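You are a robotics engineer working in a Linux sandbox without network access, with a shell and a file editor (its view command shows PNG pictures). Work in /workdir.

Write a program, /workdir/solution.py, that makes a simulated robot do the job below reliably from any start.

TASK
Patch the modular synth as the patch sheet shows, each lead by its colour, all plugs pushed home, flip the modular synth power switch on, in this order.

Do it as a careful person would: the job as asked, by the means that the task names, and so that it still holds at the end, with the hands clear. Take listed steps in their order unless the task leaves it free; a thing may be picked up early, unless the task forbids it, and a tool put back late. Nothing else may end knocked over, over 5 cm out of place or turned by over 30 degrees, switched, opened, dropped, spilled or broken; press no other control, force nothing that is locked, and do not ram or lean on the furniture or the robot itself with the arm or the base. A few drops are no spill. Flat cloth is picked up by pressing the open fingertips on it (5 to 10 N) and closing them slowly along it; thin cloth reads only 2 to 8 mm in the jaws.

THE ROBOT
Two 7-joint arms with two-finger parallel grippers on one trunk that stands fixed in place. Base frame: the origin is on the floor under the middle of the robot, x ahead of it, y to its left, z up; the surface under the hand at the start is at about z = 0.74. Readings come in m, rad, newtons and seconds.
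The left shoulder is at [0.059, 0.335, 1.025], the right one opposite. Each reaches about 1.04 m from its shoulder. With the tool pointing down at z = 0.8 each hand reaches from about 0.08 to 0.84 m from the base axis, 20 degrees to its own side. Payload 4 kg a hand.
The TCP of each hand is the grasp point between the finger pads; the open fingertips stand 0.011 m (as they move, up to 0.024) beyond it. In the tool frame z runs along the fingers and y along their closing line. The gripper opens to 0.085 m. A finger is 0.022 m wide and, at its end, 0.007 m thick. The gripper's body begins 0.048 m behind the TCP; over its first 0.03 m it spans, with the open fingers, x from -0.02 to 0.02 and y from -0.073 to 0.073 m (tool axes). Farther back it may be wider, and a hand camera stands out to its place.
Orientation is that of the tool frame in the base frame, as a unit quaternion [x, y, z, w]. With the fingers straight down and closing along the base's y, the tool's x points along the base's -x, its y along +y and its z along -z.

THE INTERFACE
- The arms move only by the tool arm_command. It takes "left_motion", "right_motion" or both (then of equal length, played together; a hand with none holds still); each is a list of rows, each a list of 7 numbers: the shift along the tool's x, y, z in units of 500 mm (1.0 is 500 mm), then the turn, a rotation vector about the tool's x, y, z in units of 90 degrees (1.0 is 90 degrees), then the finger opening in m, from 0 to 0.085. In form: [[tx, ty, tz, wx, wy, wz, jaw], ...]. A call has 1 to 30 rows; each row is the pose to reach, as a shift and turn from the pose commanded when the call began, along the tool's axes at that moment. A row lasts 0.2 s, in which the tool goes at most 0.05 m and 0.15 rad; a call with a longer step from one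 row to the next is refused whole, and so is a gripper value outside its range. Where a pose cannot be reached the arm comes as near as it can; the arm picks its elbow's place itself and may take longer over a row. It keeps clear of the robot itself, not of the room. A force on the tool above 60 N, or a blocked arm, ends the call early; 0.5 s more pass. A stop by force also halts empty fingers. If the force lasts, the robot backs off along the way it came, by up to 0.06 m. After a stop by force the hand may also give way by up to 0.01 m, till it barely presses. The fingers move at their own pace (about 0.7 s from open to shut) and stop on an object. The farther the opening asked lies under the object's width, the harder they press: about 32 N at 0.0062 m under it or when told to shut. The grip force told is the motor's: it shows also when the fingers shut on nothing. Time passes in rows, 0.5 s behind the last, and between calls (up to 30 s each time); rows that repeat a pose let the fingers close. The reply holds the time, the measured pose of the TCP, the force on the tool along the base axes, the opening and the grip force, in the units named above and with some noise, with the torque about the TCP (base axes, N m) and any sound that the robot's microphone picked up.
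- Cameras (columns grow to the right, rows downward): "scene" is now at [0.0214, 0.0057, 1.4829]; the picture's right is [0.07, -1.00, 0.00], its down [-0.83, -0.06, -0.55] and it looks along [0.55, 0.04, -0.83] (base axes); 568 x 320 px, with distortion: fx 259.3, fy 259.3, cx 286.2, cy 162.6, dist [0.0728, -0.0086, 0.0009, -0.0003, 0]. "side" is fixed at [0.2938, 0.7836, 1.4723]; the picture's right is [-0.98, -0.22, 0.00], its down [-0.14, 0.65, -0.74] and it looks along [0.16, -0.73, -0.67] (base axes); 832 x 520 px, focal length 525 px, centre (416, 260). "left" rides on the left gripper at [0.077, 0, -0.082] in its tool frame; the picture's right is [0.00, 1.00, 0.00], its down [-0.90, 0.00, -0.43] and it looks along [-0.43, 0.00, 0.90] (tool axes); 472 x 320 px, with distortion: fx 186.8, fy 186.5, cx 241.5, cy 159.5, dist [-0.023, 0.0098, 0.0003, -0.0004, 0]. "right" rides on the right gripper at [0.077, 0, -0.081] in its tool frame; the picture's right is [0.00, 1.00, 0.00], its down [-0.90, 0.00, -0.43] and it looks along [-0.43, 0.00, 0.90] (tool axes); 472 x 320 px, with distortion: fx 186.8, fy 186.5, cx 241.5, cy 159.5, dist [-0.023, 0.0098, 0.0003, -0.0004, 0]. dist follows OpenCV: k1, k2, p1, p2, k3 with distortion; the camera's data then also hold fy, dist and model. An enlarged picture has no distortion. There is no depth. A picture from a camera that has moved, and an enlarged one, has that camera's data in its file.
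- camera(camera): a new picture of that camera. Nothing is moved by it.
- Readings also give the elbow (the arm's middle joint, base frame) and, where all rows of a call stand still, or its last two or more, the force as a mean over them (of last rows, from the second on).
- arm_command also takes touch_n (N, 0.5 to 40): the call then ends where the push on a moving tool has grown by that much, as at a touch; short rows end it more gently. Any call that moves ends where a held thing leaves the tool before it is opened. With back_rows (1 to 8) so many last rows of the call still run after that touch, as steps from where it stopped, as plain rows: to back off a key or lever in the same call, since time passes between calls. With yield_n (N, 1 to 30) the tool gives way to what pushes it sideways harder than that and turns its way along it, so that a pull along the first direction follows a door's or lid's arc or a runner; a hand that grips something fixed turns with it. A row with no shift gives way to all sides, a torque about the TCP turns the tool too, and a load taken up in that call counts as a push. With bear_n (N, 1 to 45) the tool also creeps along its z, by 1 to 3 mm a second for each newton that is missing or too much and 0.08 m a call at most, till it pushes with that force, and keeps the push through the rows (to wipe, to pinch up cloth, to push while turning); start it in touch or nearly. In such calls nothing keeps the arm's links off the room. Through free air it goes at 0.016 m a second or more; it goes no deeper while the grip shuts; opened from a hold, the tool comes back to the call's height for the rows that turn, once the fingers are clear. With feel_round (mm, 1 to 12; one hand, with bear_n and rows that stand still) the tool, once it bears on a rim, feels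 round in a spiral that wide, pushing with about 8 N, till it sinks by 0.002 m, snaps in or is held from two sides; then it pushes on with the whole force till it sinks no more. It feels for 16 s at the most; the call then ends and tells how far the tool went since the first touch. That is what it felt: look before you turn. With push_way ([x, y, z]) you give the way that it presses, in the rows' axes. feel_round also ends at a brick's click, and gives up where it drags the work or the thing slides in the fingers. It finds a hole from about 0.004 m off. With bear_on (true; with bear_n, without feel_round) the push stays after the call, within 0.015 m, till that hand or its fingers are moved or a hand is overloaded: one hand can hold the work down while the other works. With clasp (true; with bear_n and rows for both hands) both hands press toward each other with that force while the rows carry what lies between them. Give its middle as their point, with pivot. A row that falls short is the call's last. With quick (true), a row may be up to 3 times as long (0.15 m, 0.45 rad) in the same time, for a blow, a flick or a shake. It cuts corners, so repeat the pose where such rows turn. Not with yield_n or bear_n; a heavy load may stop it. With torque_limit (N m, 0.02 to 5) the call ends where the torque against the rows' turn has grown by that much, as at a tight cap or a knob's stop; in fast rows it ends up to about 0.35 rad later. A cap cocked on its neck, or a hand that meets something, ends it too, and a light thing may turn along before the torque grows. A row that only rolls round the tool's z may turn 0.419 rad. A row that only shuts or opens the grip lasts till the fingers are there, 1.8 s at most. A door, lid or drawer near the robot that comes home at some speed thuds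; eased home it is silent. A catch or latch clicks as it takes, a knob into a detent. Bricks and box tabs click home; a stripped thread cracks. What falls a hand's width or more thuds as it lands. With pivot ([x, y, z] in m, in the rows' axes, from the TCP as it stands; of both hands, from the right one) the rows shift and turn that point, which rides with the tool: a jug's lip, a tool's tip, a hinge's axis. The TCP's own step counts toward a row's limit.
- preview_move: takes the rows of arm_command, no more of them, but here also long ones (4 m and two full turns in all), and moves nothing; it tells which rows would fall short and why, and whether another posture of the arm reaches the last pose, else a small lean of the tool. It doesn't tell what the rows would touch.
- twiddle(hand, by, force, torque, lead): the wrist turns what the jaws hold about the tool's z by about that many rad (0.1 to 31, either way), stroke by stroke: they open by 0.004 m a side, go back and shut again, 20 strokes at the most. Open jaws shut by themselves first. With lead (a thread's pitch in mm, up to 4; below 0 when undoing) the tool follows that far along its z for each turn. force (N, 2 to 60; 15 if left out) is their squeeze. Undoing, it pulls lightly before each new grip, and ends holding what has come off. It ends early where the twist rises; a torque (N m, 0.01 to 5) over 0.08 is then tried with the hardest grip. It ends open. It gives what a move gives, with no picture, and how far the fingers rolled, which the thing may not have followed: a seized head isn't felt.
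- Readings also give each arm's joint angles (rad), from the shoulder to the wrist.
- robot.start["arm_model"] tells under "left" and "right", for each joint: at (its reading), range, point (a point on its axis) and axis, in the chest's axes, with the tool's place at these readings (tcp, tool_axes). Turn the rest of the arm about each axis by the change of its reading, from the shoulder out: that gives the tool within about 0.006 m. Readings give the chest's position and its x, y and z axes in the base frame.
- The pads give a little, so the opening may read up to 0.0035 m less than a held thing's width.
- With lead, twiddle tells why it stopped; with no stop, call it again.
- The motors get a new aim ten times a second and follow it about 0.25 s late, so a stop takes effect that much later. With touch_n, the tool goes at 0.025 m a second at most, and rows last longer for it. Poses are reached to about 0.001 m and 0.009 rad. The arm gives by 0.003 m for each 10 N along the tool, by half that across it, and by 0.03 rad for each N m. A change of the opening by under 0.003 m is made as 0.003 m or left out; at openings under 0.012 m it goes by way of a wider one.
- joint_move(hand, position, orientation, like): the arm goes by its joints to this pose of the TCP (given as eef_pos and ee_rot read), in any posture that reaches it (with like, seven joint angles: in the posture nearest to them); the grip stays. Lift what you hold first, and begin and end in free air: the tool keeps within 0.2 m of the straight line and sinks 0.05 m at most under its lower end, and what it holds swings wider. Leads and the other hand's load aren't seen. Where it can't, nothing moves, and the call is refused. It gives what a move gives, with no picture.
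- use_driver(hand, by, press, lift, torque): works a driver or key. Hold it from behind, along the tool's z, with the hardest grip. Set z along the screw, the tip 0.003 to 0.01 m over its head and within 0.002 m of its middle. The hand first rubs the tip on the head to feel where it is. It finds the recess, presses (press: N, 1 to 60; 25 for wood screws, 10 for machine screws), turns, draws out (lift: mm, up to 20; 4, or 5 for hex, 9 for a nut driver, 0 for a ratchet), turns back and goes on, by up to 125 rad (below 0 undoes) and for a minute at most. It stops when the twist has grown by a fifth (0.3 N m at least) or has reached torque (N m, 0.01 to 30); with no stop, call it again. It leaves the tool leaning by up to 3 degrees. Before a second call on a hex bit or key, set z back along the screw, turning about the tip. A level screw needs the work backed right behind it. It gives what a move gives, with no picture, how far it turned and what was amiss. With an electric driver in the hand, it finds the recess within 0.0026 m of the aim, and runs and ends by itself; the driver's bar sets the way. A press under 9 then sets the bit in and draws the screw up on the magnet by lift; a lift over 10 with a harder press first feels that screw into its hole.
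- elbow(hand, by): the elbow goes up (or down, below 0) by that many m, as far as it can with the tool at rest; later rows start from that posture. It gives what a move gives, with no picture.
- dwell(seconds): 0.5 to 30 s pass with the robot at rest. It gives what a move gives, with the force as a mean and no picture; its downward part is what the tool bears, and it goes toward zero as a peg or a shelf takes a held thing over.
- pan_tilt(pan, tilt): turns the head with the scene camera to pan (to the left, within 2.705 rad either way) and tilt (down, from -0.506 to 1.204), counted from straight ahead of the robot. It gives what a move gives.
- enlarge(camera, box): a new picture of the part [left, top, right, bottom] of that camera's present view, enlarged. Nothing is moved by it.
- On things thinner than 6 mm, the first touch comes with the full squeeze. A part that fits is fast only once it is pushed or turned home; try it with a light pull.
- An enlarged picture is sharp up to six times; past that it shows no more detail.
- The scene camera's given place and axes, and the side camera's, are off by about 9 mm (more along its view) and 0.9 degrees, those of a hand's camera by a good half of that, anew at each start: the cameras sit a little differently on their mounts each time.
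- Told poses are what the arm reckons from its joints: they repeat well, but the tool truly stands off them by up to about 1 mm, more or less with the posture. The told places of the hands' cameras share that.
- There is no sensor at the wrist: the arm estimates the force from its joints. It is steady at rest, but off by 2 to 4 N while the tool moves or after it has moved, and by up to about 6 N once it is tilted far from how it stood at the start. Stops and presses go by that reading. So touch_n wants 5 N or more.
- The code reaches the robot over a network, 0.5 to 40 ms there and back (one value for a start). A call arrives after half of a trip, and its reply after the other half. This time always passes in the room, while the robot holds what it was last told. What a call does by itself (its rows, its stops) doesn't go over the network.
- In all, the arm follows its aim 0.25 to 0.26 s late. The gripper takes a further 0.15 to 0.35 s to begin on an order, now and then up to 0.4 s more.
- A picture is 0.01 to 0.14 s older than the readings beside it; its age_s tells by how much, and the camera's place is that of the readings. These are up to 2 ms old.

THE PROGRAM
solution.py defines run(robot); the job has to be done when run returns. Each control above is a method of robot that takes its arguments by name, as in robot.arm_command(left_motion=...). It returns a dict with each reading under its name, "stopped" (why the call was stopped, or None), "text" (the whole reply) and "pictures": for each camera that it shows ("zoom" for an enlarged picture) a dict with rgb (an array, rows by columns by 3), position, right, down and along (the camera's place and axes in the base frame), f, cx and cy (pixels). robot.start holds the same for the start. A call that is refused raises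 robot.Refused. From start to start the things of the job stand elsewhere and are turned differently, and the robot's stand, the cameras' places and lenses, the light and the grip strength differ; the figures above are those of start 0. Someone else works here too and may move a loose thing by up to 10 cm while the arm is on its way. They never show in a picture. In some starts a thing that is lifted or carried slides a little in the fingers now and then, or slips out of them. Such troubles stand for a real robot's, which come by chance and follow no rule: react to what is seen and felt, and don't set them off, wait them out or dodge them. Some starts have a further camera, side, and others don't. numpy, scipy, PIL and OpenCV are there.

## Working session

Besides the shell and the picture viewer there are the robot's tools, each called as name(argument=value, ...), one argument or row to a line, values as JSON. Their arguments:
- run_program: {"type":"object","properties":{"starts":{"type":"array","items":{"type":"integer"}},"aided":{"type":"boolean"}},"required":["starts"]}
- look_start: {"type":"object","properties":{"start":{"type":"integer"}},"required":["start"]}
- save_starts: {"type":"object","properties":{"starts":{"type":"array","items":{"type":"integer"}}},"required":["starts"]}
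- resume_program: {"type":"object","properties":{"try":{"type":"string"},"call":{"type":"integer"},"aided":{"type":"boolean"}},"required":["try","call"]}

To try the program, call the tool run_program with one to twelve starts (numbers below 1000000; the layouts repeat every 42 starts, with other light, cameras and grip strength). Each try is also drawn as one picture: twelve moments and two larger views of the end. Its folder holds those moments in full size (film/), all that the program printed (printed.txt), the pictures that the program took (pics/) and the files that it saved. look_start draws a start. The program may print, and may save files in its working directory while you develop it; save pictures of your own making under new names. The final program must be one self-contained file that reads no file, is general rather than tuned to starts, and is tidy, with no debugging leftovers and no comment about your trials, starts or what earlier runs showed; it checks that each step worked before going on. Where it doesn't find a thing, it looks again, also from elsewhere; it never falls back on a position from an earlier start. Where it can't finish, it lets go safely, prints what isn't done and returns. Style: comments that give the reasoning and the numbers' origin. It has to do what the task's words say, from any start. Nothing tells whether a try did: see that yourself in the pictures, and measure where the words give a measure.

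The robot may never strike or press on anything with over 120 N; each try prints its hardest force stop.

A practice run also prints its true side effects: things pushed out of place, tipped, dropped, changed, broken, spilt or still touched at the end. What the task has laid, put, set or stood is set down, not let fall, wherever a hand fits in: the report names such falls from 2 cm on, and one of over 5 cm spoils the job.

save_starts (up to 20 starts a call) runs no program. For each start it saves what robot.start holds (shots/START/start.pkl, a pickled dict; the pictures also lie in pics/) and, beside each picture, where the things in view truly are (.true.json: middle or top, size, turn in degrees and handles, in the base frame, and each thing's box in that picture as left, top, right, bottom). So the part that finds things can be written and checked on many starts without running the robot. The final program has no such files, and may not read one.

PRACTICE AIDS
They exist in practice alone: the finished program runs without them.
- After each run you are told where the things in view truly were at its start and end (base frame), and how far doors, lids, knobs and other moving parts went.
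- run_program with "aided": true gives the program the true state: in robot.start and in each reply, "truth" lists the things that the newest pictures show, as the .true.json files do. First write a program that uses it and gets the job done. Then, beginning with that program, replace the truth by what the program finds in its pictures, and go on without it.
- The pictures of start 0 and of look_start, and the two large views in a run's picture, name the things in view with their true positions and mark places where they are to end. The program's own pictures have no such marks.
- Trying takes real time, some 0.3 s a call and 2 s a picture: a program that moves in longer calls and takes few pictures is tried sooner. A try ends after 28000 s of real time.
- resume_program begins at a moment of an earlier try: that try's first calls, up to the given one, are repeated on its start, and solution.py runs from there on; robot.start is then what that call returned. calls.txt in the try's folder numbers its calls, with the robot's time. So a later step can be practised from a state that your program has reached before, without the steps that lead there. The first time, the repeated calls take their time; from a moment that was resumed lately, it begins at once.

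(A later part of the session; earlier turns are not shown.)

```bash
cd /workdir && cat src/75_grips.py src/78_sight.py src/85_snag.py
```

```text
# ---------------------------------------------------------------- grips

PAD = 0.011                     # half a finger's width
GRIP_ANGLE = np.radians(40)     # between tool and plug: with less the palm meets the cable, with more the camera the panel
JAW_NARROW = 0.022              # leaves 5 mm each side of a plug, and room for its neighbours
EMPTY = 0.0012                  # the opening reads less than this only on nothing; the 4 mm cable reads 2.5 mm


def grip_of(angle, depth, flipped=False, bare=0.008):
    """A plug in tool axes, at that angle to the fingers, its pin on the camera's side unless flipped. The pads
    reach past its axis by depth and leave so much of the body bare, to stay off the panel when it is home."""
    side, tip = -1 if flipped else 1, fingertip(2 * PLUG_RADIUS)
    sin, cos = np.sin(angle), np.cos(angle)
    axis, ahead = np.array([side * sin, 0, cos]), np.array([-side * cos, 0, sin])
    return Plug((tip * cos + PAD * sin + bare) * axis + (tip * sin + PAD * abs(cos) - depth) * ahead, axis)


# For a plug that hangs or stands free: deeper would hide its outline from the other hand's camera.
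FREE_GRIP = grip_of(GRIP_ANGLE, 0.009)
# The pads' lowest corners close round the cable's sleeve just behind the body and push on its shoulder.
SHOULDER_GRIP = grip_of(GRIP_ANGLE, 2 * PAD * np.cos(GRIP_ANGLE), bare=BODY + 0.001)


def pose_for(plug, grip, ahead, skew=0.0):
    """The tool's pose in which the grip is that plug, with the fingers coming at it along ahead.
    With skew they stand turned about that way, and will swing a loose plug into line as they close."""
    if skew:
        axis = rotation(skew * ahead) @ plug.axis
        plug = Plug(plug.at(-0.02) + 0.02 * axis, axis)     # the pads' corner comes 20 mm behind the foot
    axes = frame(plug.axis, ahead) @ frame(grip.axis, UP).T
    return Pose(plug.foot - axes @ grip.foot, axes)


def hand_room(room, poses, gap, skip=None):
    """Least room round the hand alone at each of the poses."""
    return room.clearance(*hand_outline(np.array([p.p for p in poses]), np.array([p.R for p in poses]), gap), skip=skip)


def in_turns(hands, courses):
    """Shares two hands' courses out in turns, so that they keep apart and the lead between them stays slack.
    Gives [(hand, postures)] with the fewest turns, or None."""
    (middles_a, radii_a), (middles_b, radii_b) = (arm_outline(h.chain, q, h.gap) for h, q in zip(hands, courses))
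    room = np.array([apart(middles_b, radii_b, middles, radii_a) for middles in middles_a])
    ends = []
    for hand, q in zip(hands, courses):
        p, rot = hand.chain.forward(q)[:2]
        ends.append(p + rot @ hand.held.at(-BODY))
    span = ends[0][:, None] - ends[1]
    # A level span needs 70 mm of the cable for its two bends, a hanging one has only one bend.
    slack = np.maximum(CABLE - 0.07 + 0.15 * abs(span[..., 2]), norm(span[0, 0]) + 0.002) - norm(span)
    fine = (room > min(0.012, room[0, 0] - 0.002)) & (slack > 0)
    ways, queue = {(0, 0): []}, [(0, 0)]
    for here in queue:
        for k in (0, 1):
            there = list(here)
            while there[k] + 1 < fine.shape[k]:
                there[k] += 1
                if not fine[tuple(there)]:
                    break
                if tuple(there) not in ways:
                    ways[tuple(there)] = ways[here] + [(hands[k], courses[k][here[k]:there[k] + 1])]
                    queue.append(tuple(there))
    return ways.get((fine.shape[0] - 1, fine.shape[1] - 1))


# ---------------------------------------------------------------- seeing one lead

class Sight:
    """Finds the plugs of one colour: lying, dangling, in the fingers and in a jack."""

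    def __init__(self, job, colour):
        self.job, self.eyes, self.room, self.colour = job, job.eyes, job.room, colour

    def lying(self, view, near, half, axes, count=1):
        """Finds at the height of near and with the slope of the axes, which is what lets one camera do."""
        def on_its_level(plug):
            return [(plug.at(-BODY / 2)[2] - near[2]) / 0.0003, (plug.axis[2] - axes[0, 2]) / 0.02]

        return find_plugs([view], self.colour, lattice(near, (*half, 0), 0.0025), axes, on_its_level, count, strict=True)

    def in_space(self, views, near, half, step, axes, **how):
        """Finds anywhere in a box on which two of the views agree."""
        found = find_plugs(views, self.colour, lattice(near, half, step), axes, **how) if len(views) > 1 else []
        for find in found:  #DEV
            log("in_air", find.score, find.plug.foot, find.plug.axis, find.agree)  #DEV
            shot(views, find.plug)  #DEV
        return [find for find in found if find.score > 0.36 and sorted(find.agree)[-2] >= 14]

    def crowding(self, view, plug):
        """The share of the table beside the plug, where the fingers come down, that other leads take up."""
        beside = np.r_[-20:-7:2, 8:21:2][:, None] * 0.001 * np.cross(plug.axis, UP)
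        spots = plug.at(np.linspace(-BODY, 0, 12)[:, None, None]) + beside
        return sum(view.sample(spots, view.masks[colour]).mean() for colour in COLOURS if colour != self.colour)

    def on_table(self, camera, places):
        """Plugs flat on the table round these places (u, v), as (score, crowding, plug). A clear view gives
        a plug over 0.6; cables, wooden blocks and the sheet's drawing come to 0.5."""
        found = []
        for u, v in places:
            near = self.room.panel.place([u, v, PLUG_RADIUS - PANEL_HEIGHT])
            view = self.eyes.zoom(camera, lattice(near, (0.12, 0.2, 0), 0.04))
            found += [(score, self.crowding(view, plug), plug) for score, plug, agree in self.lying(view, near, (0.17, 0.24), flat_axes(), 3)
                      if score > 0.57 and agree[0] >= 20 and not self.eyes.behind_arm(view, plug.foot)]     # the gripper has bluish glints
        return found

    def over_synth(self):
        """Plugs that have come down on the synth or on other leads, from the head and both parked hands."""
        found = []
        for u in (-0.17, 0.05, 0.27):
            near, half = self.room.panel.place([u, 0.02, 0.025]), (0.19, 0.125, 0.085)
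            views = self.eyes.zooms(lattice(near, (0.15, 0.1, 0.05), 0.05))
            found += [(score, 0, plug) for score, plug, _ in self.in_space(views, near, half, 0.004, axes_round(UP, 180), count=3, strict=True)
                      if score > 0.5]
        return found

    def find_loose(self):
        """The lead's plugs as (crowding, plug). After a trouble it may lie anywhere, so it is sought more widely."""
        for hand in self.job.hands.values():
            self.job.park(hand)
        self.job.survey.follow_synth()
        self.job.survey.follow_sheet()
        found = self.on_table("scene", itertools.product((-0.28, 0.05, 0.38), (-0.13, 0.15)))
        if self.job.troubles or not found:
            # The head takes a raised plug for one further off on the table.
            head = self.eyes.lens("scene")
            raised = [item for item in self.over_synth() if item[2].at(-BODY / 2)[2] > self.room.table + 0.009]
            found = raised + [item for item in found if all(norm(head.project(item[2].foot) - head.project(plug.foot)) > 6
                                                            for _, _, plug in raised)]
        for hand in self.job.hands.values():
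            if not found:
                u = 0.05 - 0.3 * hand.side
                target = self.room.panel.place([u, 0.02, -PANEL_HEIGHT])
                hand.fly_to([self.eyes.facing(hand, target, attitude(0, np.radians(tilt)), 0.45) for tilt in (-10, 5, -25)])
                found = self.on_table(hand.name, [(u, -0.13), (u, 0.15)])
        plugs = []
        for _, crowding, plug in sorted(found, key=lambda item: -item[0]):
            if all(norm(plug.at(-BODY / 2) - other.at(-BODY / 2)) > 0.05 for _, other in plugs):
                plugs.append((crowding, plug))
        log("loose", [(round(float(s), 2), round(float(c), 2), p.foot) for s, c, p in found])
        if not plugs:
            raise Trouble("the lead is not to be seen")
        return plugs[:2]

    def look_again(self, hand, plug):
        """The lying plug, as the hand's own camera sees it."""
        axes = turns(UP, np.radians(np.arange(-15, 16, 5))) @ plug.axis
        found = self.lying(self.eyes.zoom(hand.name, plug.surroundings(0.05)), plug.at(-BODY / 2), (0.025, 0.025), axes)
        log("lying", [(float(s), p.foot - plug.foot, p.axis, a) for s, p, a in found])
        if not found or found[0].score < 0.45:
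            raise Trouble("the plug is not where it was")
        return found[0].plug

    def dangling(self, cameras, near, half, step):
        """The hanging plug, if it is in that box. The cable's curl may hold it level."""
        box = lattice(near, np.add(half, 0.03), 0.01)
        views = [self.eyes.zoom(camera, box) for camera in cameras if self.eyes.lens(camera).shows(near, 10)]
        found = self.in_space(views, near, half, step, axes_round(-UP, 110))
        return found[0].plug if found else None

    def settled(self, cameras, plug):
        """The dangling plug, once two looks find it in the same place."""
        near, plug = plug.at(-BODY / 2), None
        for _ in range(6):
            before, plug = plug, self.dangling(cameras, near, (0.03,) * 3, 0.003)
            if plug and before and norm(plug.foot - before.foot) < 0.0025:
                return plug
            self.job.call("dwell", seconds=0.6 if plug and not before else 2.0)
        raise Trouble("the dangling plug is not to be seen at rest")

    def in_hand(self, hand, cameras, mounts):
        """Measure the held plug, which lies in the plane between the pads, but may have slid or turned in it.
        Tells whether it was plain to see."""
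        hand.check_hold()
        pose, was = hand.pose, hand.held
        around = was.to_room(pose).surroundings(0.03)
        views = [self.eyes.zoom(camera, around) for camera in cameras if self.eyes.lens(camera).shows(around.mean(0), 10)]
        for view in views:
            view.remount(mounts[view.camera])
            aside = (view.p - pose.p) @ pose.R[:, 1]
            if abs(aside) > 0.015:      # the nearer finger hides part of it; 2 mm are added for the arm's error
                finger = itertools.product((-0.013, 0.013), np.sign(aside) * np.array([PLUG_RADIUS, 0.013]), (-0.04, 0.027))
                view.hide(pose.p + np.array(list(finger)) @ pose.R.T)

        def between_pads(plug):
            # What the views cannot tell (one camera alone sees no depth) stays as it was.
            grip = plug.to_tool(pose)
            return [grip.at(-BODY / 2)[1] / 0.0015, grip.axis[1] / 0.02, *(grip.foot - was.foot) / 0.005, *(grip.axis - was.axis) / 0.15]

        middles = lattice(np.array([0, 0, 0.022]), (0.02, 0.002, 0.02), (0.002, 0.001, 0.002))
        axes = flat_axes(5)[:, [0, 2, 1]]
        found = find_plugs(views, self.colour, pose.p + middles @ pose.R.T, axes[axes @ was.axis > 0.4] @ pose.R.T,
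                           between_pads, like=was.to_room(pose))
        for score, plug, agree in found:  #DEV
            grip = plug.to_tool(pose)  #DEV
            log("in_hand", hand.name, score, grip.foot * 1e3, np.degrees(np.arctan2(grip.axis[0], grip.axis[2])), grip.axis[1], agree, hand.gap)  #DEV
            shot(views, plug)  #DEV
        plain = bool(found) and found[0].score > 0.37 and max(found[0].agree) >= 16
        if plain:
            hand.held = found[0].plug.to_tool(pose)
        return plain

    def check_grip(self, hand):
        return self.in_hand(hand, (hand.name, "scene"), self.eyes.mounts)

    def standing(self, views, jack):
        """How high this lead's plug stands in the jack, as each view has it that shows it plainly."""
        mouth = self.room.panel.jack(jack)
        middles = lattice(mouth + (BODY / 2 + 0.005) * UP, (0.001, 0.001, 0.007), 0.001)

        def upright(plug):
            return [*(plug.foot - mouth)[:2] / 0.0007, *plug.axis[:2] / 0.02]

        found = [find for view in views for find in find_plugs([view], self.colour, middles, -UP[None], upright, like=Plug(mouth, -UP))]
        log("standing", jack, [(round(float(s), 2), a[0], round(float(p.foot[2] - mouth[2]) * 1e3, 1)) for s, p, a in found])
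        return [plug.foot[2] - mouth[2] for score, plug, agree in found if score > 0.45 and agree[0] >= 20]
# ---------------------------------------------------------------- a lead under the sheet's stand

class Snag:
    """The sheet's stand may be set down on a lead, which is then pinched between its board and its base plate with
    10 to 20 N of friction. The stand slides at 2 N and would be tipped over by lifting the lead, so one hand stops
    the board's edge while the other draws the lead along the seam and out at the corner."""

    def __init__(self, job):
        self.job, self.room = job, job.room
        self.lead = self.hand = self.crossing = None    # the hand on the side where the lead comes out

    def seam(self, hand):
        """The stand's corner on this hand's side, at a cable's height; the way out along the seam; the way to the front."""
        foot, axes = self.room.sheet
        out = -hand.side * axes[0]
        return foot + SHEET[0] / 2 * out - 0.003 * UP, out, unit(axes[2] * [1, 1, 0])

    def find(self):
        """The colour of a lead that goes in under the board's front and comes out behind its corner, or None."""
        finds = []
        for hand in self.job.hands.values():
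            corner, out, front = self.seam(hand)
            behind = corner + np.arange(0.012, 0.023, 0.002)[:, None, None] * out - np.arange(0.004, 0.07, 0.001)[:, None] * front
            before = corner + np.arange(0.002, 0.007, 0.001)[:, None, None] * front - np.arange(0, 0.2, 0.001)[:, None] * out
            view = self.job.eyes.zoom("scene", np.concatenate([behind, before], 1).reshape(-1, 3))
            for colour in self.job.patch:
                outside, inside = (view.sample(spots, view.masks[colour]) for spots in (behind, before))
                # A cable's blurred edges may pass for the neighbouring colour, so the best match counts.
                finds.append((min(outside.max(1).mean(), inside.max(1).mean()), colour, hand,
                              before[0, (inside.max(0) > 0.8 * inside.max()).argmax()]))
        score, colour, self.hand, self.crossing = max(finds, key=lambda find: find[0])
        log("snag", score, colour, self.hand.name, norm(self.crossing - self.seam(self.hand)[0]))
        if score > 0.6:
            self.lead = Lead(self.job, colour, self.job.patch[colour])
            return colour
        return None

    def plug(self, hand):
        """The lead's plug towards this hand's side; near the board it may show only to the hand's own camera."""
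        out = self.seam(hand)[1]
        for camera in ("scene", hand.name):
            near = self.crossing + 0.12 * out
            if camera != "scene":
                hand.fly_to([self.job.eyes.facing(hand, near, attitude(-hand.side * np.radians(turn), np.radians(tilt)), 0.3)
                             for turn in (20, 0, 40) for tilt in (45, 60, 30)])
            plugs = [plug for _, _, plug in sorted(self.lead.sight.on_table(camera, [self.room.panel.local(near)[:2]]), key=lambda item: -item[0])
                     if (plug.foot - self.crossing) @ out > 0]
            if plugs:
                return plugs[0]
        raise Trouble("a plug of the lead under the stand is not to be seen")

    def stops(self, hand, stopper):
        """Options (cost, poses) for the stopper's shut fingers beside the edge on this hand's side, reaching 16 mm past it.
        Low down, so that they stand near the line of the pull and the stand does not swing round."""
        corner, out, front = self.seam(hand)
        edge, options = corner + 0.036 * self.room.sheet[1][1] + 0.018 * out, []
        for turn, tilt in itertools.product((10, 20, 30, 40), (45, 55, 35, 65)):
            axes = attitude(np.arctan2(front[1], front[0]) + hand.side * np.radians(turn), -np.radians(tilt))
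            pose = Pose(edge - (fingertip(0) - 0.016) * axes[:, 2], axes)
            poses = [shifted(pose, 0.03 * UP - 0.09 * axes[:, 2]), shifted(pose, -0.05 * axes[:, 2]), pose]
            if stopper.plan(poses, alone_from=0, skip="sheet"):
                options.append((turn / 10 + abs(tilt - 45) / 20, poses))
        return options

    def pulls(self, hold, way, travel, stops):
        """Options (cost, poses) to swing the held plug into the way of the pull and draw it on, clear of the stopper."""
        hand, plug, grip = hold[:3]
        start = self.crossing + (norm(plug.at(-BODY) - self.crossing) - 0.005) * way + 0.014 * UP
        others = [hand_outline(poses[-1].p[None], poses[-1].R[None], 0) for _, poses in stops]
        options = []
        for pitch, roll in itertools.product((0, 0.25, 0.5), (0, 0.3, 0.6)):
            axis = np.cos(pitch) * way - np.sin(pitch) * UP
            pose = pose_for(Plug(start + BODY * axis + 0.03 * pitch * UP, axis), grip, -np.cos(roll) * UP - np.sin(roll) * self.seam(hand)[2])
            outline = hand_outline(pose.p[None], pose.R[None], 2 * PLUG_RADIUS)
            room = max(apart(*outline, middles[0], radii)[0] for middles, radii in others)
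            if room > 0.015:
                options.append((4 * pitch + 2 * roll + 100 * max(0, 0.03 - room), [pose, shifted(pose, travel * way)]))
        return options

    def draw(self, hand, plug, edge, way, travel):
        """The hand takes the plug and pulls it along the way, while the other one stops the edge on that side."""
        stopper = hand.other
        stops = self.stops(edge, stopper)
        options = [(cost + more, come + [shifted(come[1], 0.012 * UP)] + poses, hold)
                   for cost, come, hold in self.lead.holds(hand, plug, True, PICK_GRIPS + ((115, False), (115, True))) if stops
                   for more, poses in self.pulls(hold, way, travel, stops)]
        planned = hand.best_plan(options, alone_from=0)
        if not planned:
            raise Trouble("the lead under the stand cannot be reached")
        _, postures, (_, poses, hold) = planned
        log("draw", planned[0], *hold[2:], poses[3].p, poses[3].R[:, 2])
        self.lead.take(postures[0], hold)
        hand.nudge(0.012 * UP)
        hand.slide(poses[3], step=0.01)
        stop = stopper.best_plan(stops, skip="sheet")
        if not stop:
            raise Trouble("the stand cannot be held")
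        log("stop", stop[0], stop[2][1][2].R[:, 2])
        stopper.fly(stop[1][0])
        stopper.grip(0)
        for pose in stop[2][1][1:]:
            stopper.slide(pose, step=0.015)
        checkpoint(self.job, "held")  #DEV
        unloaded, pulls = hand.force, []
        while len(pulls) * 0.012 < travel:
            hand.nudge(0.012 * way, step=0.004, rest=2)
            pulls.append((unloaded - hand.force) @ way)
            log("pull", len(pulls), pulls[-1], hand.gap, stopper.force, (stopper.pose.p - stop[2][1][2].p) * 1e3)
            if pulls[-1] > 24 or len(pulls) > 4 and max(pulls[-4:]) < 4:
                break
        hand.nudge(-0.002 * max(pulls[-1], 0) * way)
        for pose in stop[2][1][1::-1]:
            stopper.slide(pose)
        self.job.withdraw(stopper)
        stopper.grip(JAW_NARROW)
        self.job.park(stopper)
        return poses[1]

    def set_down(self, hand, foot):
        plug = hand.held.to_room(hand.pose)
        axis = unit(plug.axis * [1, 1, 0])
        options = []
        for roll in (0, 0.3, -0.3):
            pose = pose_for(Plug(np.r_[foot[:2], self.room.table + PLUG_RADIUS + 0.002], axis), hand.held, turns(axis, roll) @ -UP)
            options.append((abs(roll), [shifted(pose, 0.015 * UP), pose]))
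        planned = hand.best_plan(options, 1, from_here=True, skip="sheet")
        if planned:
            for pose in planned[2][1]:
                hand.slide(pose, step=0.015)
        self.lead.let_go(hand)
        self.job.withdraw(hand)
        self.job.park(hand)

    def free(self):
        hand = self.hand
        corner, out, front = self.seam(hand)
        outer = self.plug(hand)
        log("outer", outer)
        travel = CABLE + BODY - norm(outer.at(-BODY) - self.crossing)
        self.draw(hand, outer, hand, unit(out - 0.04 * front), travel)
        reach = min((hand.held.to_room(hand.pose).foot - corner) @ out, max((outer.foot - corner) @ out, 0.14))
        self.job.eyes.zoom("scene", lattice(corner, (0.1, 0.2, 0.02), 0.02))  #DEV
        self.set_down(hand, corner + reach * out + 0.02 * front)
        self.job.eyes.zoom("scene", lattice(corner, (0.1, 0.2, 0.02), 0.02))  #DEV
```

```bash
cd /workdir && cat src/80_lead.py
```

```text
# ---------------------------------------------------------------- one lead

HOVER = PIN + 0.016     # height of a plug's foot over the jack before it is lined up; its grip may be 12 mm out
HANG = 0.4              # of the held plug over the panel, so that the other one dangles above the plugged leads
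PICK_GRIPS = ((40, False), (65, False), (90, False), (90, True), (65, True))    # degrees to the plug, flipped
Hold = namedtuple("Hold", "hand plug grip ahead skew jaw")


class Lead:
    """Brings one lead into its two jacks. One hand lifts it by a plug, the other catches the plug that then
    dangles, and each plugs its end in: a plug let go over the panel would land where no hand can take it."""

    def __init__(self, job, colour, jacks):
        self.job, self.eyes, self.room, self.colour = job, job.eyes, job.room, colour
        self.jacks = dict(zip(job.hands.values(), sorted(jacks)))   # the left hand serves the left jack
        self.sight = Sight(job, colour)
        self.mounts = self.eyes.mounts

    def heading(self, hand, degrees):
        """A level direction, so many degrees from straight onto the panel, coming from the hand's own side."""
        return level(self.room.panel.yaw - hand.side * np.radians(degrees))

    def jack(self, hand):
        return self.room.panel.jack(self.jacks[hand])

    def close_on(self, hand, grip):
        """The body is 11 mm across its flats and 12 mm across its corners; more means another lead's cable too."""
        hand.grip(0)
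        log("gap", hand.gap, hand.read("finger_force"))
        if not 0.0095 < hand.gap < 0.0135:
            raise Trouble("the fingers missed the plug")
        hand.held = grip

    # -- taking it up

    def hang_poses(self, hand, grip, degrees, start, farthest=0.6):
        """Up from start till the lead hangs free, then across to over its jacks, as far as the arms reach at that
        height. The tool leans 30 degrees, so the cable leaves the plug towards the other hand and hangs there."""
        ahead, lean = self.heading(hand, degrees), np.arccos(grip.axis[2]) - np.radians(30)
        over = np.mean([self.jack(each) for each in self.jacks], 0) - 0.06 * ahead
        poses = []
        for (x, y, _), limit in ((start, farthest), (over, 0.53)):
            foot = np.array([np.clip(x, 0.36, limit), np.clip(y, -0.45, 0.45), self.room.panel.origin[2] + HANG])
            plug = Plug(foot, -np.cos(lean) * UP - np.sin(lean) * ahead)
            poses.append(pose_for(plug, grip, np.cos(lean) * ahead - np.sin(lean) * UP))
        return poses

    def hangs(self, hand, grip, start, and_insert):
        """Options (cost, poses) to hold the lead up; with and_insert they go on to the jack."""
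        onward = self.insertions(hand, grip)[:2] if and_insert else [(0, [])]
        return [(cost + abs(degrees - 55) / 30 + 8 * (0.67 - farthest), self.hang_poses(hand, grip, degrees, start, farthest) + poses)
                for degrees in (55, 75, 35, 15) for farthest in (0.67, 0.6, 0.53) if farthest == 0.67 or farthest < start[0]
                for cost, poses, *_ in onward]

    def holds(self, hand, plug, awkward, grips=PICK_GRIPS):
        """Options (cost, poses, Hold) to get the fingers round a loose plug. Next to the case only the steeper grips fit.
        Awkward holds stand askew, which reaches further, or come at a raised plug from the side."""
        raised = plug.at(-BODY / 2)[2] > self.room.table + 0.009
        down = frame(plug.axis, -UP)[:, 0]
        ways = [(0, down, 0)]
        if awkward:
            ways += [(2 + 5 * abs(skew), down, skew) for skew in (-0.55, -0.3, 0.3, 0.55)]
            ways += [(abs(roll), turns(plug.axis, roll) @ down, 0) for roll in np.radians(np.r_[-150:0:30, 30:181:30]) if raised]
            ways += [(6, turns(plug.axis, roll) @ down, 0) for roll in (-0.3, 0.3) if not raised]
        options = []
        for (degrees, flipped), (cost, ahead, skew) in itertools.product(grips, ways):
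            grip, jaw = grip_of(np.radians(degrees), PLUG_RADIUS - 0.001, flipped), JAW_NARROW + 0.022 * abs(skew)
            pose = pose_for(plug, grip, ahead, skew)
            room = hand_room(self.room, [shifted(pose, 0.005 * raised * UP)], jaw)[0]       # fingertips may touch the panel
            come = [shifted(pose, -0.09 * ahead), shifted(pose, 0.005 * raised * UP)]
            if room > 0.002 and pose.R[2, 2] < -0.3 and hand.plan(come, alone_from=0):
                cost += flipped + 100 * max(0, 0.012 - room) + 4 * max(0, -hand.side * plug.foot[1])
                options.append((cost, come, Hold(hand, plug, grip, ahead, skew, jaw)))
        return options

    def pick_options(self, hand, plug, crowding, awkward):
        """The grip that also inserts is best; the others come at the price of a second catch."""
        return [(cost + 25 * crowding + more + 5 * (not and_insert), come + [shifted(come[1], 0.06 * UP)] + onward, hold)
                for cost, come, hold in self.holds(hand, plug, awkward)
                for and_insert in {bool(self.insertions(hand, hold.grip)), False}
                for more, onward in self.hangs(hand, hold.grip, plug.foot, and_insert)]

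    def choose_pick(self):
        """(first posture, Hold). Awkward ways are looked into only where the plain ones come dear or have failed."""
        found = self.sight.find_loose()
        for awkward in (self.job.troubles > 1, True):
            plans = [hand.best_plan([option for crowding, plug in found for option in self.pick_options(hand, plug, crowding, awkward)],
                                    alone_from=0) for hand in self.jacks]
            cost, postures, option = min(filter(None, plans), key=lambda plan: plan[0], default=(np.inf, None, None))
            if awkward or cost < 15:
                break
        if not option:
            raise Trouble("no hand can get at the lead")
        log("pick", option[2].hand.name, cost, *option[2][1:])
        return postures[0], option[2]

    def take(self, posture, hold):
        """From the posture over the plug, down onto it by the hand's own camera, till the fingertips touch."""
        hand, plug, grip, ahead, skew, jaw = hold
        hand.grip(jaw)
        hand.fly(posture)
        for height in (0.03, 0.012):
            plug = self.sight.look_again(hand, plug)
            pose = pose_for(plug, grip, ahead, skew)
            hand.slide(shifted(pose, -height * ahead))
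        hand.nudge(0.017 * ahead, touch_n=5)
        log("touch", hand.pose.p - pose.p, bool(self.job.reading["stopped"]), hand.force)
        hand.nudge(-0.0015 * ahead)     # closing, the fingertips move forward by about 1 mm
        self.close_on(hand, grip)

    def pick(self):
        posture, hold = self.choose_pick()
        self.job.park(hold.hand.other)
        if Snag(self.job).find() == self.colour:
            raise Trouble("the lead is caught under the sheet's stand")
        self.take(posture, hold)
        hold.hand.nudge(0.06 * UP, step=0.015)

    def hang(self, hand):
        start = hand.held.to_room(hand.pose).foot
        rise = [shifted(hand.pose, 0.1 * UP)] if abs(self.room.panel.local(start)[1]) < 0.1 and start[2] < self.room.table + 0.15 else []
        for and_insert in (True, False):
            planned = hand.best_plan([(cost, rise + poses) for cost, poses in self.hangs(hand, hand.held, start, and_insert)],
                                     2, from_here=True, alone_from=len(rise) + 3)
            if planned:
                return hand.trace(planned[1][:steps_through([hand.pose] + planned[2][1])[1][len(rise) + 2] + 1])
        raise Trouble("the lead cannot be held up")

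    def catch(self, hand):
        holder = hand.other
        self.job.call("dwell", seconds=3.5)     # the swing dies in about 5 s
        self.sight.check_grip(holder)
        near = holder.held.to_room(holder.pose).at(-BODY) + 0.055 * unit(holder.pose.R[:, 2] * [1, 1, 0]) - 0.26 * UP
        plug = self.sight.dangling(["scene", holder.name, hand.name], near, (0.09, 0.09, 0.06), 0.004)
        if not plug:
            raise Trouble("the dangling plug is not to be seen")
        log("dangles", plug.at(-BODY / 2) - near)
        # If the holder's own grip is no good for the jack, this hand will have to hold the lead up in its turn.
        onward = self.insertions(hand, FREE_GRIP)[:4] if self.can_insert(holder) else self.hangs(hand, FREE_GRIP, plug.foot, True)
        options = []
        for degrees, (cost, poses, *_) in itertools.product((75, 55, 95, 30), onward + [(10, [])]):
            ahead = self.heading(hand, degrees)
            pose = pose_for(plug, FREE_GRIP, ahead)
            options.append((cost + abs(degrees - 75) / 30, [shifted(pose, -0.07 * pose.R[:, 2]), pose, *poses], ahead))
        planned = hand.best_plan(options, alone_from=2)
        if not planned:
            raise Trouble("the dangling plug cannot be reached")
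        ahead = planned[2][2]
        log("catch", hand.name, planned[0], ahead)
        self.room.dangling = plug.at(PIN)
        try:
            hand.fly(planned[1][0])
        finally:
            self.room.dangling = None
        hand.grip(0.036)
        pose = pose_for(self.sight.settled(["scene", hand.name], plug), FREE_GRIP, ahead)
        hand.slide(shifted(pose, -0.04 * pose.R[:, 2]))
        hand.slide(pose, step=0.015)
        self.close_on(hand, FREE_GRIP)

    def let_dangle(self, hand):
        """The hands trade heights, and this one lets its plug go where it will hang, to catch it anew."""
        holder = hand.other
        start = holder.held.to_room(holder.pose).foot
        for and_insert in (True, False):
            for _, poses in self.job.ranked(self.hangs(holder, holder.held, start, and_insert))[:8]:
                if not holder.plan(poses, from_here=True, alone_from=0):
                    continue
                rise = holder.plan(poses[:2], from_here=True, alone_from=0)[1]
                for aside, drop in ((0.1, 0.17), (0.14, 0.13), (0.16, 0.08)):
                    low = poses[1].p - aside * self.heading(hand, 90) + 0.03 * self.heading(hand, 0) - drop * UP
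                    step_back = shifted(hand.pose, -0.06 * self.heading(hand, 90))
                    sink = hand.plan([step_back, Pose(low, hand.pose.R)], from_here=True, alone_from=0)
                    if sink and self.move_in_turns((holder, hand), (rise, sink[1])):
                        log("let dangle", hand.name, aside)
                        return self.let_go(hand, 0.05)
        raise Trouble("the hands cannot trade heights")

    def move_in_turns(self, hands, courses):
        turns = in_turns(hands, courses)
        for hand, postures in turns or []:
            hand.trace(postures)
        return bool(turns)

    def let_go(self, hand, jaw=JAW_NARROW):
        hand.held = None
        hand.grip(jaw)
        hand.nudge(-0.07 * hand.aim.R[:, 2], step=0.02)

    # -- bringing it to the jacks

    def stances(self, hand, grip, height):
        """(cost, pose, heading) with a plug so held at that height over the hand's jack, the clearest first."""
        jack, stances = self.jacks[hand], []
        others = [self.room.panel.jack(other) for other in self.room.plugged if other != jack]
        for degrees in range(-30, 121, 15):
            ahead = self.heading(hand, degrees)
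            pose = pose_for(Plug(self.jack(hand) + height * UP, -UP), grip, ahead)
            if hand_room(self.room, [pose], 2 * PLUG_RADIUS, jack)[0] < 0.002 or not len(hand.chain.postures(pose)):
                continue
            # A plugged lead stands up from its plug for some 90 mm before it bends over.
            middles, radii = hand_outline(pose.p[None], pose.R[None], JAW_NARROW)
            cables = [(post_distance(middles, other, 0.11, 0.003) - radii).min() for other in others]
            stances.append((abs(degrees - 60) / 45 + sum(60 * max(0, 0.025 - room) for room in cables), pose, ahead))
        return sorted(stances, key=lambda stance: stance[0])

    def insertions(self, hand, grip):
        """Options (cost, poses, heading) to bring the held plug down over its jack, and in till it stands by itself."""
        if not 15 < np.degrees(np.arctan2(grip.axis[0], grip.axis[2])) < 55:
            return []
        return [(cost, [shifted(pose, 0.14 * UP - 0.02 * ahead), shifted(pose, (HOVER - 0.006) * UP), pose], ahead)
                for cost, pose, ahead in self.stances(hand, grip, 0.006)]

    def can_insert(self, hand):
        """Not if the plug has slid so far that the pads have only its pin or cable."""
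        return hand.gap > 0.009 and bool(hand.best_plan(self.insertions(hand, hand.held), 1, from_here=True, alone_from=0))

    def watch_posts(self, hand, worker_ahead):
        """Options (cost, poses) for the hand to look across the other's work, low, from in front of the case."""
        panel = self.room.panel
        jack = self.jack(hand.other)
        target, u = jack + 0.02 * UP, panel.local(jack)[0]
        options = []
        for aside, v, w, degrees in itertools.product((0.1, 0.13, 0.16), (-0.105, -0.135), (0.09, 0.125), (90, 70)):
            ahead = self.heading(hand, degrees)
            pose = Pose(panel.place([u - hand.side * aside, v, w]), attitude(np.arctan2(ahead[1], ahead[0]), GRIP_ANGLE))
            lens = self.eyes.lens(hand.name, pose)
            sight, line = unit((target - lens.p) * [1, 1, 0]), np.linspace(lens.p, target, 40)
            hidden = sum(post_distance(line, panel.jack(other), 0.06, 0.007).min() < 0.004 for other in self.room.plugged)
            # Its own fingers hide what lies straight ahead, and two lines of sight tell most at right angles.
            cost = (3 * hidden + 3 * (sight @ ahead > np.cos(np.radians(13))) + 4 * (sight @ worker_ahead) ** 2
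                    + 10 * norm(target - lens.p) + 10 * w)
            if len(hand.chain.postures(pose)):
                options.append((cost, [shifted(pose, (0.19 - w) * UP), pose]))
        return options

    def bring_both(self):
        """One plug to over its jack, the other hand to where it can watch. Gives the first hand."""
        for hand in sorted(self.jacks, key=lambda hand: self.jacks[hand][1]):
            for cost, poses, ahead in self.job.ranked(self.insertions(hand, hand.held))[:5]:
                if not hand.plan(poses, from_here=True, alone_from=0):
                    continue
                course = hand.plan(poses[:2], from_here=True, alone_from=0)[1]
                for _, post in self.job.ranked(self.watch_posts(hand.other, ahead))[:12]:
                    watch = hand.other.plan(post, from_here=True, alone_from=0)
                    if watch and self.move_in_turns((hand, hand.other), (course, watch[1])):
                        log("bring", hand.name, cost, ahead, self.room.panel.local(post[-1].p))
                        return hand
        raise Trouble("the hands cannot bring the lead to its jacks")

    def bring_second(self, hand):
        _, _, (_, poses, ahead) = hand.best_plan(self.insertions(hand, hand.held), from_here=True, alone_from=0)
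        course = hand.plan(poses[:2], from_here=True, alone_from=0)[1]
        watcher, outlines = hand.other, arm_outline(hand.chain, course, hand.gap)

        def makes_way(post):
            middles, radii = hand_outline(post.p[None], post.R[None], JAW_NARROW)
            return apart(*outlines, middles[0], radii).min() > 0.012

        posts = [(cost, post[1:]) for cost, post in self.watch_posts(watcher, ahead) if makes_way(post[1])]
        watch = watcher.best_plan(posts, from_here=True)
        log("second", hand.name, ahead, watch and self.room.panel.local(watch[2][1][-1].p))
        if watch:
            watcher.trace(watch[1])
        if not watch or hand.room_round(course).min() < 0:
            self.job.withdraw(watcher)
            self.job.park(watcher)
        hand.trace(course)

    # -- plugging it in

    def measure(self, hand):
        """The held plug as both hands' cameras show it, counted from its jack."""
        if not self.sight.in_hand(hand, self.job.hands, self.mounts):
            raise Trouble("the held plug is not plain to see")
        plug = hand.held.to_room(hand.pose)
        return Plug(plug.foot - self.jack(hand), plug.axis)

    def line_up(self, hand):
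        """The pin upright and 5 mm over the jack. A jack takes a pin that is 1.8 mm off, and a last correction
        of under 3 mm comes true to well within that."""
        for _ in range(4):
            plug = self.measure(hand)
            log("align", plug.at(PIN) * 1e3, plug.axis)
            hand.correct(pose_for(Plug(self.jack(hand) + (PIN + 0.005) * UP, -UP), hand.held, hand.pose.R[:, 2]))
            if norm(plug.at(PIN)[:2]) + BODY * norm(plug.axis[:2]) < 0.003:
                return

    def entered(self, hand):
        """The height of the plug's foot if its pin is 3 mm or more down the hole, not on the nut or tipped over; else None."""
        plug = self.measure(hand)
        log("height", plug.foot * 1e3, plug.axis)
        return plug.foot[2] if plug.foot[2] < PIN - 0.003 and norm(plug.foot[:2]) < 0.004 and norm(plug.axis[:2]) < 0.14 else None

    def insert(self, hand):
        """The jack's spring is heard to snap behind the pin's tip when the plug is home."""
        jack, snaps = self.jacks[hand], self.job.heard["snap"]
        self.mounts = self.job.survey.register()
        self.line_up(hand)
        hand.nudge(-0.011 * UP, touch_n=7)      # the first 6 mm of the jack take about 3 N
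        height = self.entered(hand)
        if height is None:
            hand.slide(hand.aim, rest=4, bear_n=12, feel_round=5, push_way=(-UP @ hand.aim.R).tolist())
            log("felt", self.job.reading["stopped"])
            height = self.entered(hand)
        home = self.job.heard["snap"] > snaps
        if height is None and not home:
            hand.nudge(0.02 * UP)
            raise Trouble("the pin does not find the jack")
        self.room.plugged[jack] = self.colour
        # From about 21 N the plug slides in the pads, and the hand sinks further than it: keep that off the panel.
        spare = hand_room(self.room, [hand.pose], hand.gap, jack)[0] - 0.001
        if home or hand.drive(-UP, min(height + 0.004, spare), 26, "snap"):
            self.job.home.add(jack)
        self.let_go(hand)

    def reach_for(self, hand, grip, height):
        """The open fingers round the plug that stands in the hand's jack."""
        options = []
        for cost, pose, _ in self.stances(hand, grip, height):
            back = shifted(pose, -0.07 * pose.R[:, 2])
            options.append((cost + 2 * norm(turn_of(hand.pose.R.T @ pose.R)), [shifted(back, 0.11 * UP), back, pose]))
        planned = hand.best_plan([(cost, poses[1:]) for cost, poses in options if norm(poses[1].p - hand.pose.p) < 0.08],
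                                 1, from_here=True, skip=self.jacks[hand])
        hand.grip(JAW_NARROW)
        if planned:
            hand.slide(planned[2][1][0])
        else:
            self.job.withdraw(hand)
            planned = hand.best_plan(options, skip=self.jacks[hand])
            if not planned:
                raise Trouble("the plug in the jack cannot be reached")
            hand.fly(planned[1][0])
            hand.trace(planned[1][:steps_through(planned[2][1])[1][1] + 1])
        hand.slide(planned[2][1][-1], step=0.015)

    def height(self, hand):
        """Of the plug that stands in the hand's jack; None if it is not there."""
        views = self.eyes.zooms(Plug(self.jack(hand), -UP).surroundings(0.04))
        for view in views:
            view.remount(self.mounts[view.camera])
        heights = self.sight.standing(views, self.jacks[hand])
        return np.median(heights) if heights else None

    def press_home(self, hand):
        """Where friction alone would not carry the push, the pads bear on the plug's shoulder. No plug takes over 45 N."""
        jack = self.jacks[hand]
        if hand.held is not None:
            self.let_go(hand)
        height = self.height(hand)
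        if height is None:
            del self.room.plugged[jack]
            return
        self.reach_for(hand, SHOULDER_GRIP, max(height, 0) + 0.002)     # a measured height may be 2 mm short
        hand.grip(0)
        log("shoulder", hand.gap)
        snapped = hand.gap > EMPTY and hand.drive(-UP, max(height, 0) + 0.009, 48, "snap")
        self.let_go(hand)
        if not snapped:
            height = self.height(hand)
            if height is None or height > 0.002:
                raise Trouble("the plug does not go home")
        self.job.home.add(jack)

    def unplug(self, hand):
        """The other plug is lost or badly held: begin anew from this one, whose place is known."""
        jack = self.jacks[hand]
        self.reach_for(hand, FREE_GRIP, 0)
        self.close_on(hand, FREE_GRIP)
        if not hand.drive(UP, 0.012, 40, "pop"):
            self.let_go(hand)
            raise Trouble("the plug does not come out")
        self.job.pulled += 1
        self.job.home.remove(jack)
        del self.room.plugged[jack]
        hand.nudge(0.03 * UP, step=0.01)

    def lay_down(self):
        """Giving up: a lead that is in the air is laid along the front of the synth, not let fall."""
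        holding = sorted((hand for hand in self.jacks if hand.held is not None), key=lambda hand: hand.pose.p[2])
        for hand in holding:
            if hand is holding[-1] and not any(jack in self.room.plugged for jack in self.jacks.values()):
                self.job.park(hand.other)
                options = []
                for aside, degrees in itertools.product((0.25, 0.15, 0.32), (90, 60, 120, -90)):
                    foot = self.room.panel.place([0.05 - hand.side * aside, -0.14, 0.012 - PANEL_HEIGHT])
                    pose = pose_for(Plug(foot, -self.heading(hand, degrees)), hand.held, -UP)
                    options.append((len(options), [shifted(pose, 0.25 * UP), pose]))
                planned = hand.best_plan(options, 1, from_here=True)
                if planned:
                    hand.trace(planned[1])
            self.let_go(hand)
            self.job.withdraw(hand)

    # -- the whole

    def step(self):
        holding = [hand for hand in self.jacks if hand.held is not None]
        to_go = [hand for hand, jack in self.jacks.items() if jack not in self.room.plugged]
        proud = [hand for hand, jack in self.jacks.items() if hand not in to_go and jack not in self.job.home]
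        if proud:
            self.press_home(proud[0])
        elif len(to_go) == 1:
            hand = to_go[0]
            if hand.held is None or not self.can_insert(hand):
                return self.unplug(hand.other)
            self.bring_second(hand)
            checkpoint(self.job, "insert2")  #DEV
            self.insert(hand)
        elif not holding:
            self.pick()
        elif len(holding) == 1:
            self.hang(holding[0])
            checkpoint(self.job, "hung")  #DEV
            self.catch(holding[0].other)
        else:
            for hand in holding:
                self.sight.check_grip(hand)
                if not self.can_insert(hand):
                    return self.let_dangle(hand)
            self.job.survey.follow_synth()
            first = self.bring_both()
            checkpoint(self.job, "insert1")  #DEV
            self.insert(first)

    def patch(self):
        """Each step goes by what the hands hold and what is plugged, so after a trouble it just goes on from there."""
        self.job.troubles = 0
        for _ in range(40):     # a lead takes four steps if all goes well
            if self.job.home.issuperset(self.jacks.values()) or self.job.troubles > TRIES:
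                break
            checkpoint(self.job, self.colour)  #DEV
            if not self.job.attempt(self.step):
                self.job.troubles += 1
                self.job.attempt(self.job.collect_hands)
        self.job.attempt(self.lay_down)
        for hand in self.jacks:
            self.job.attempt(self.job.withdraw, hand)
```

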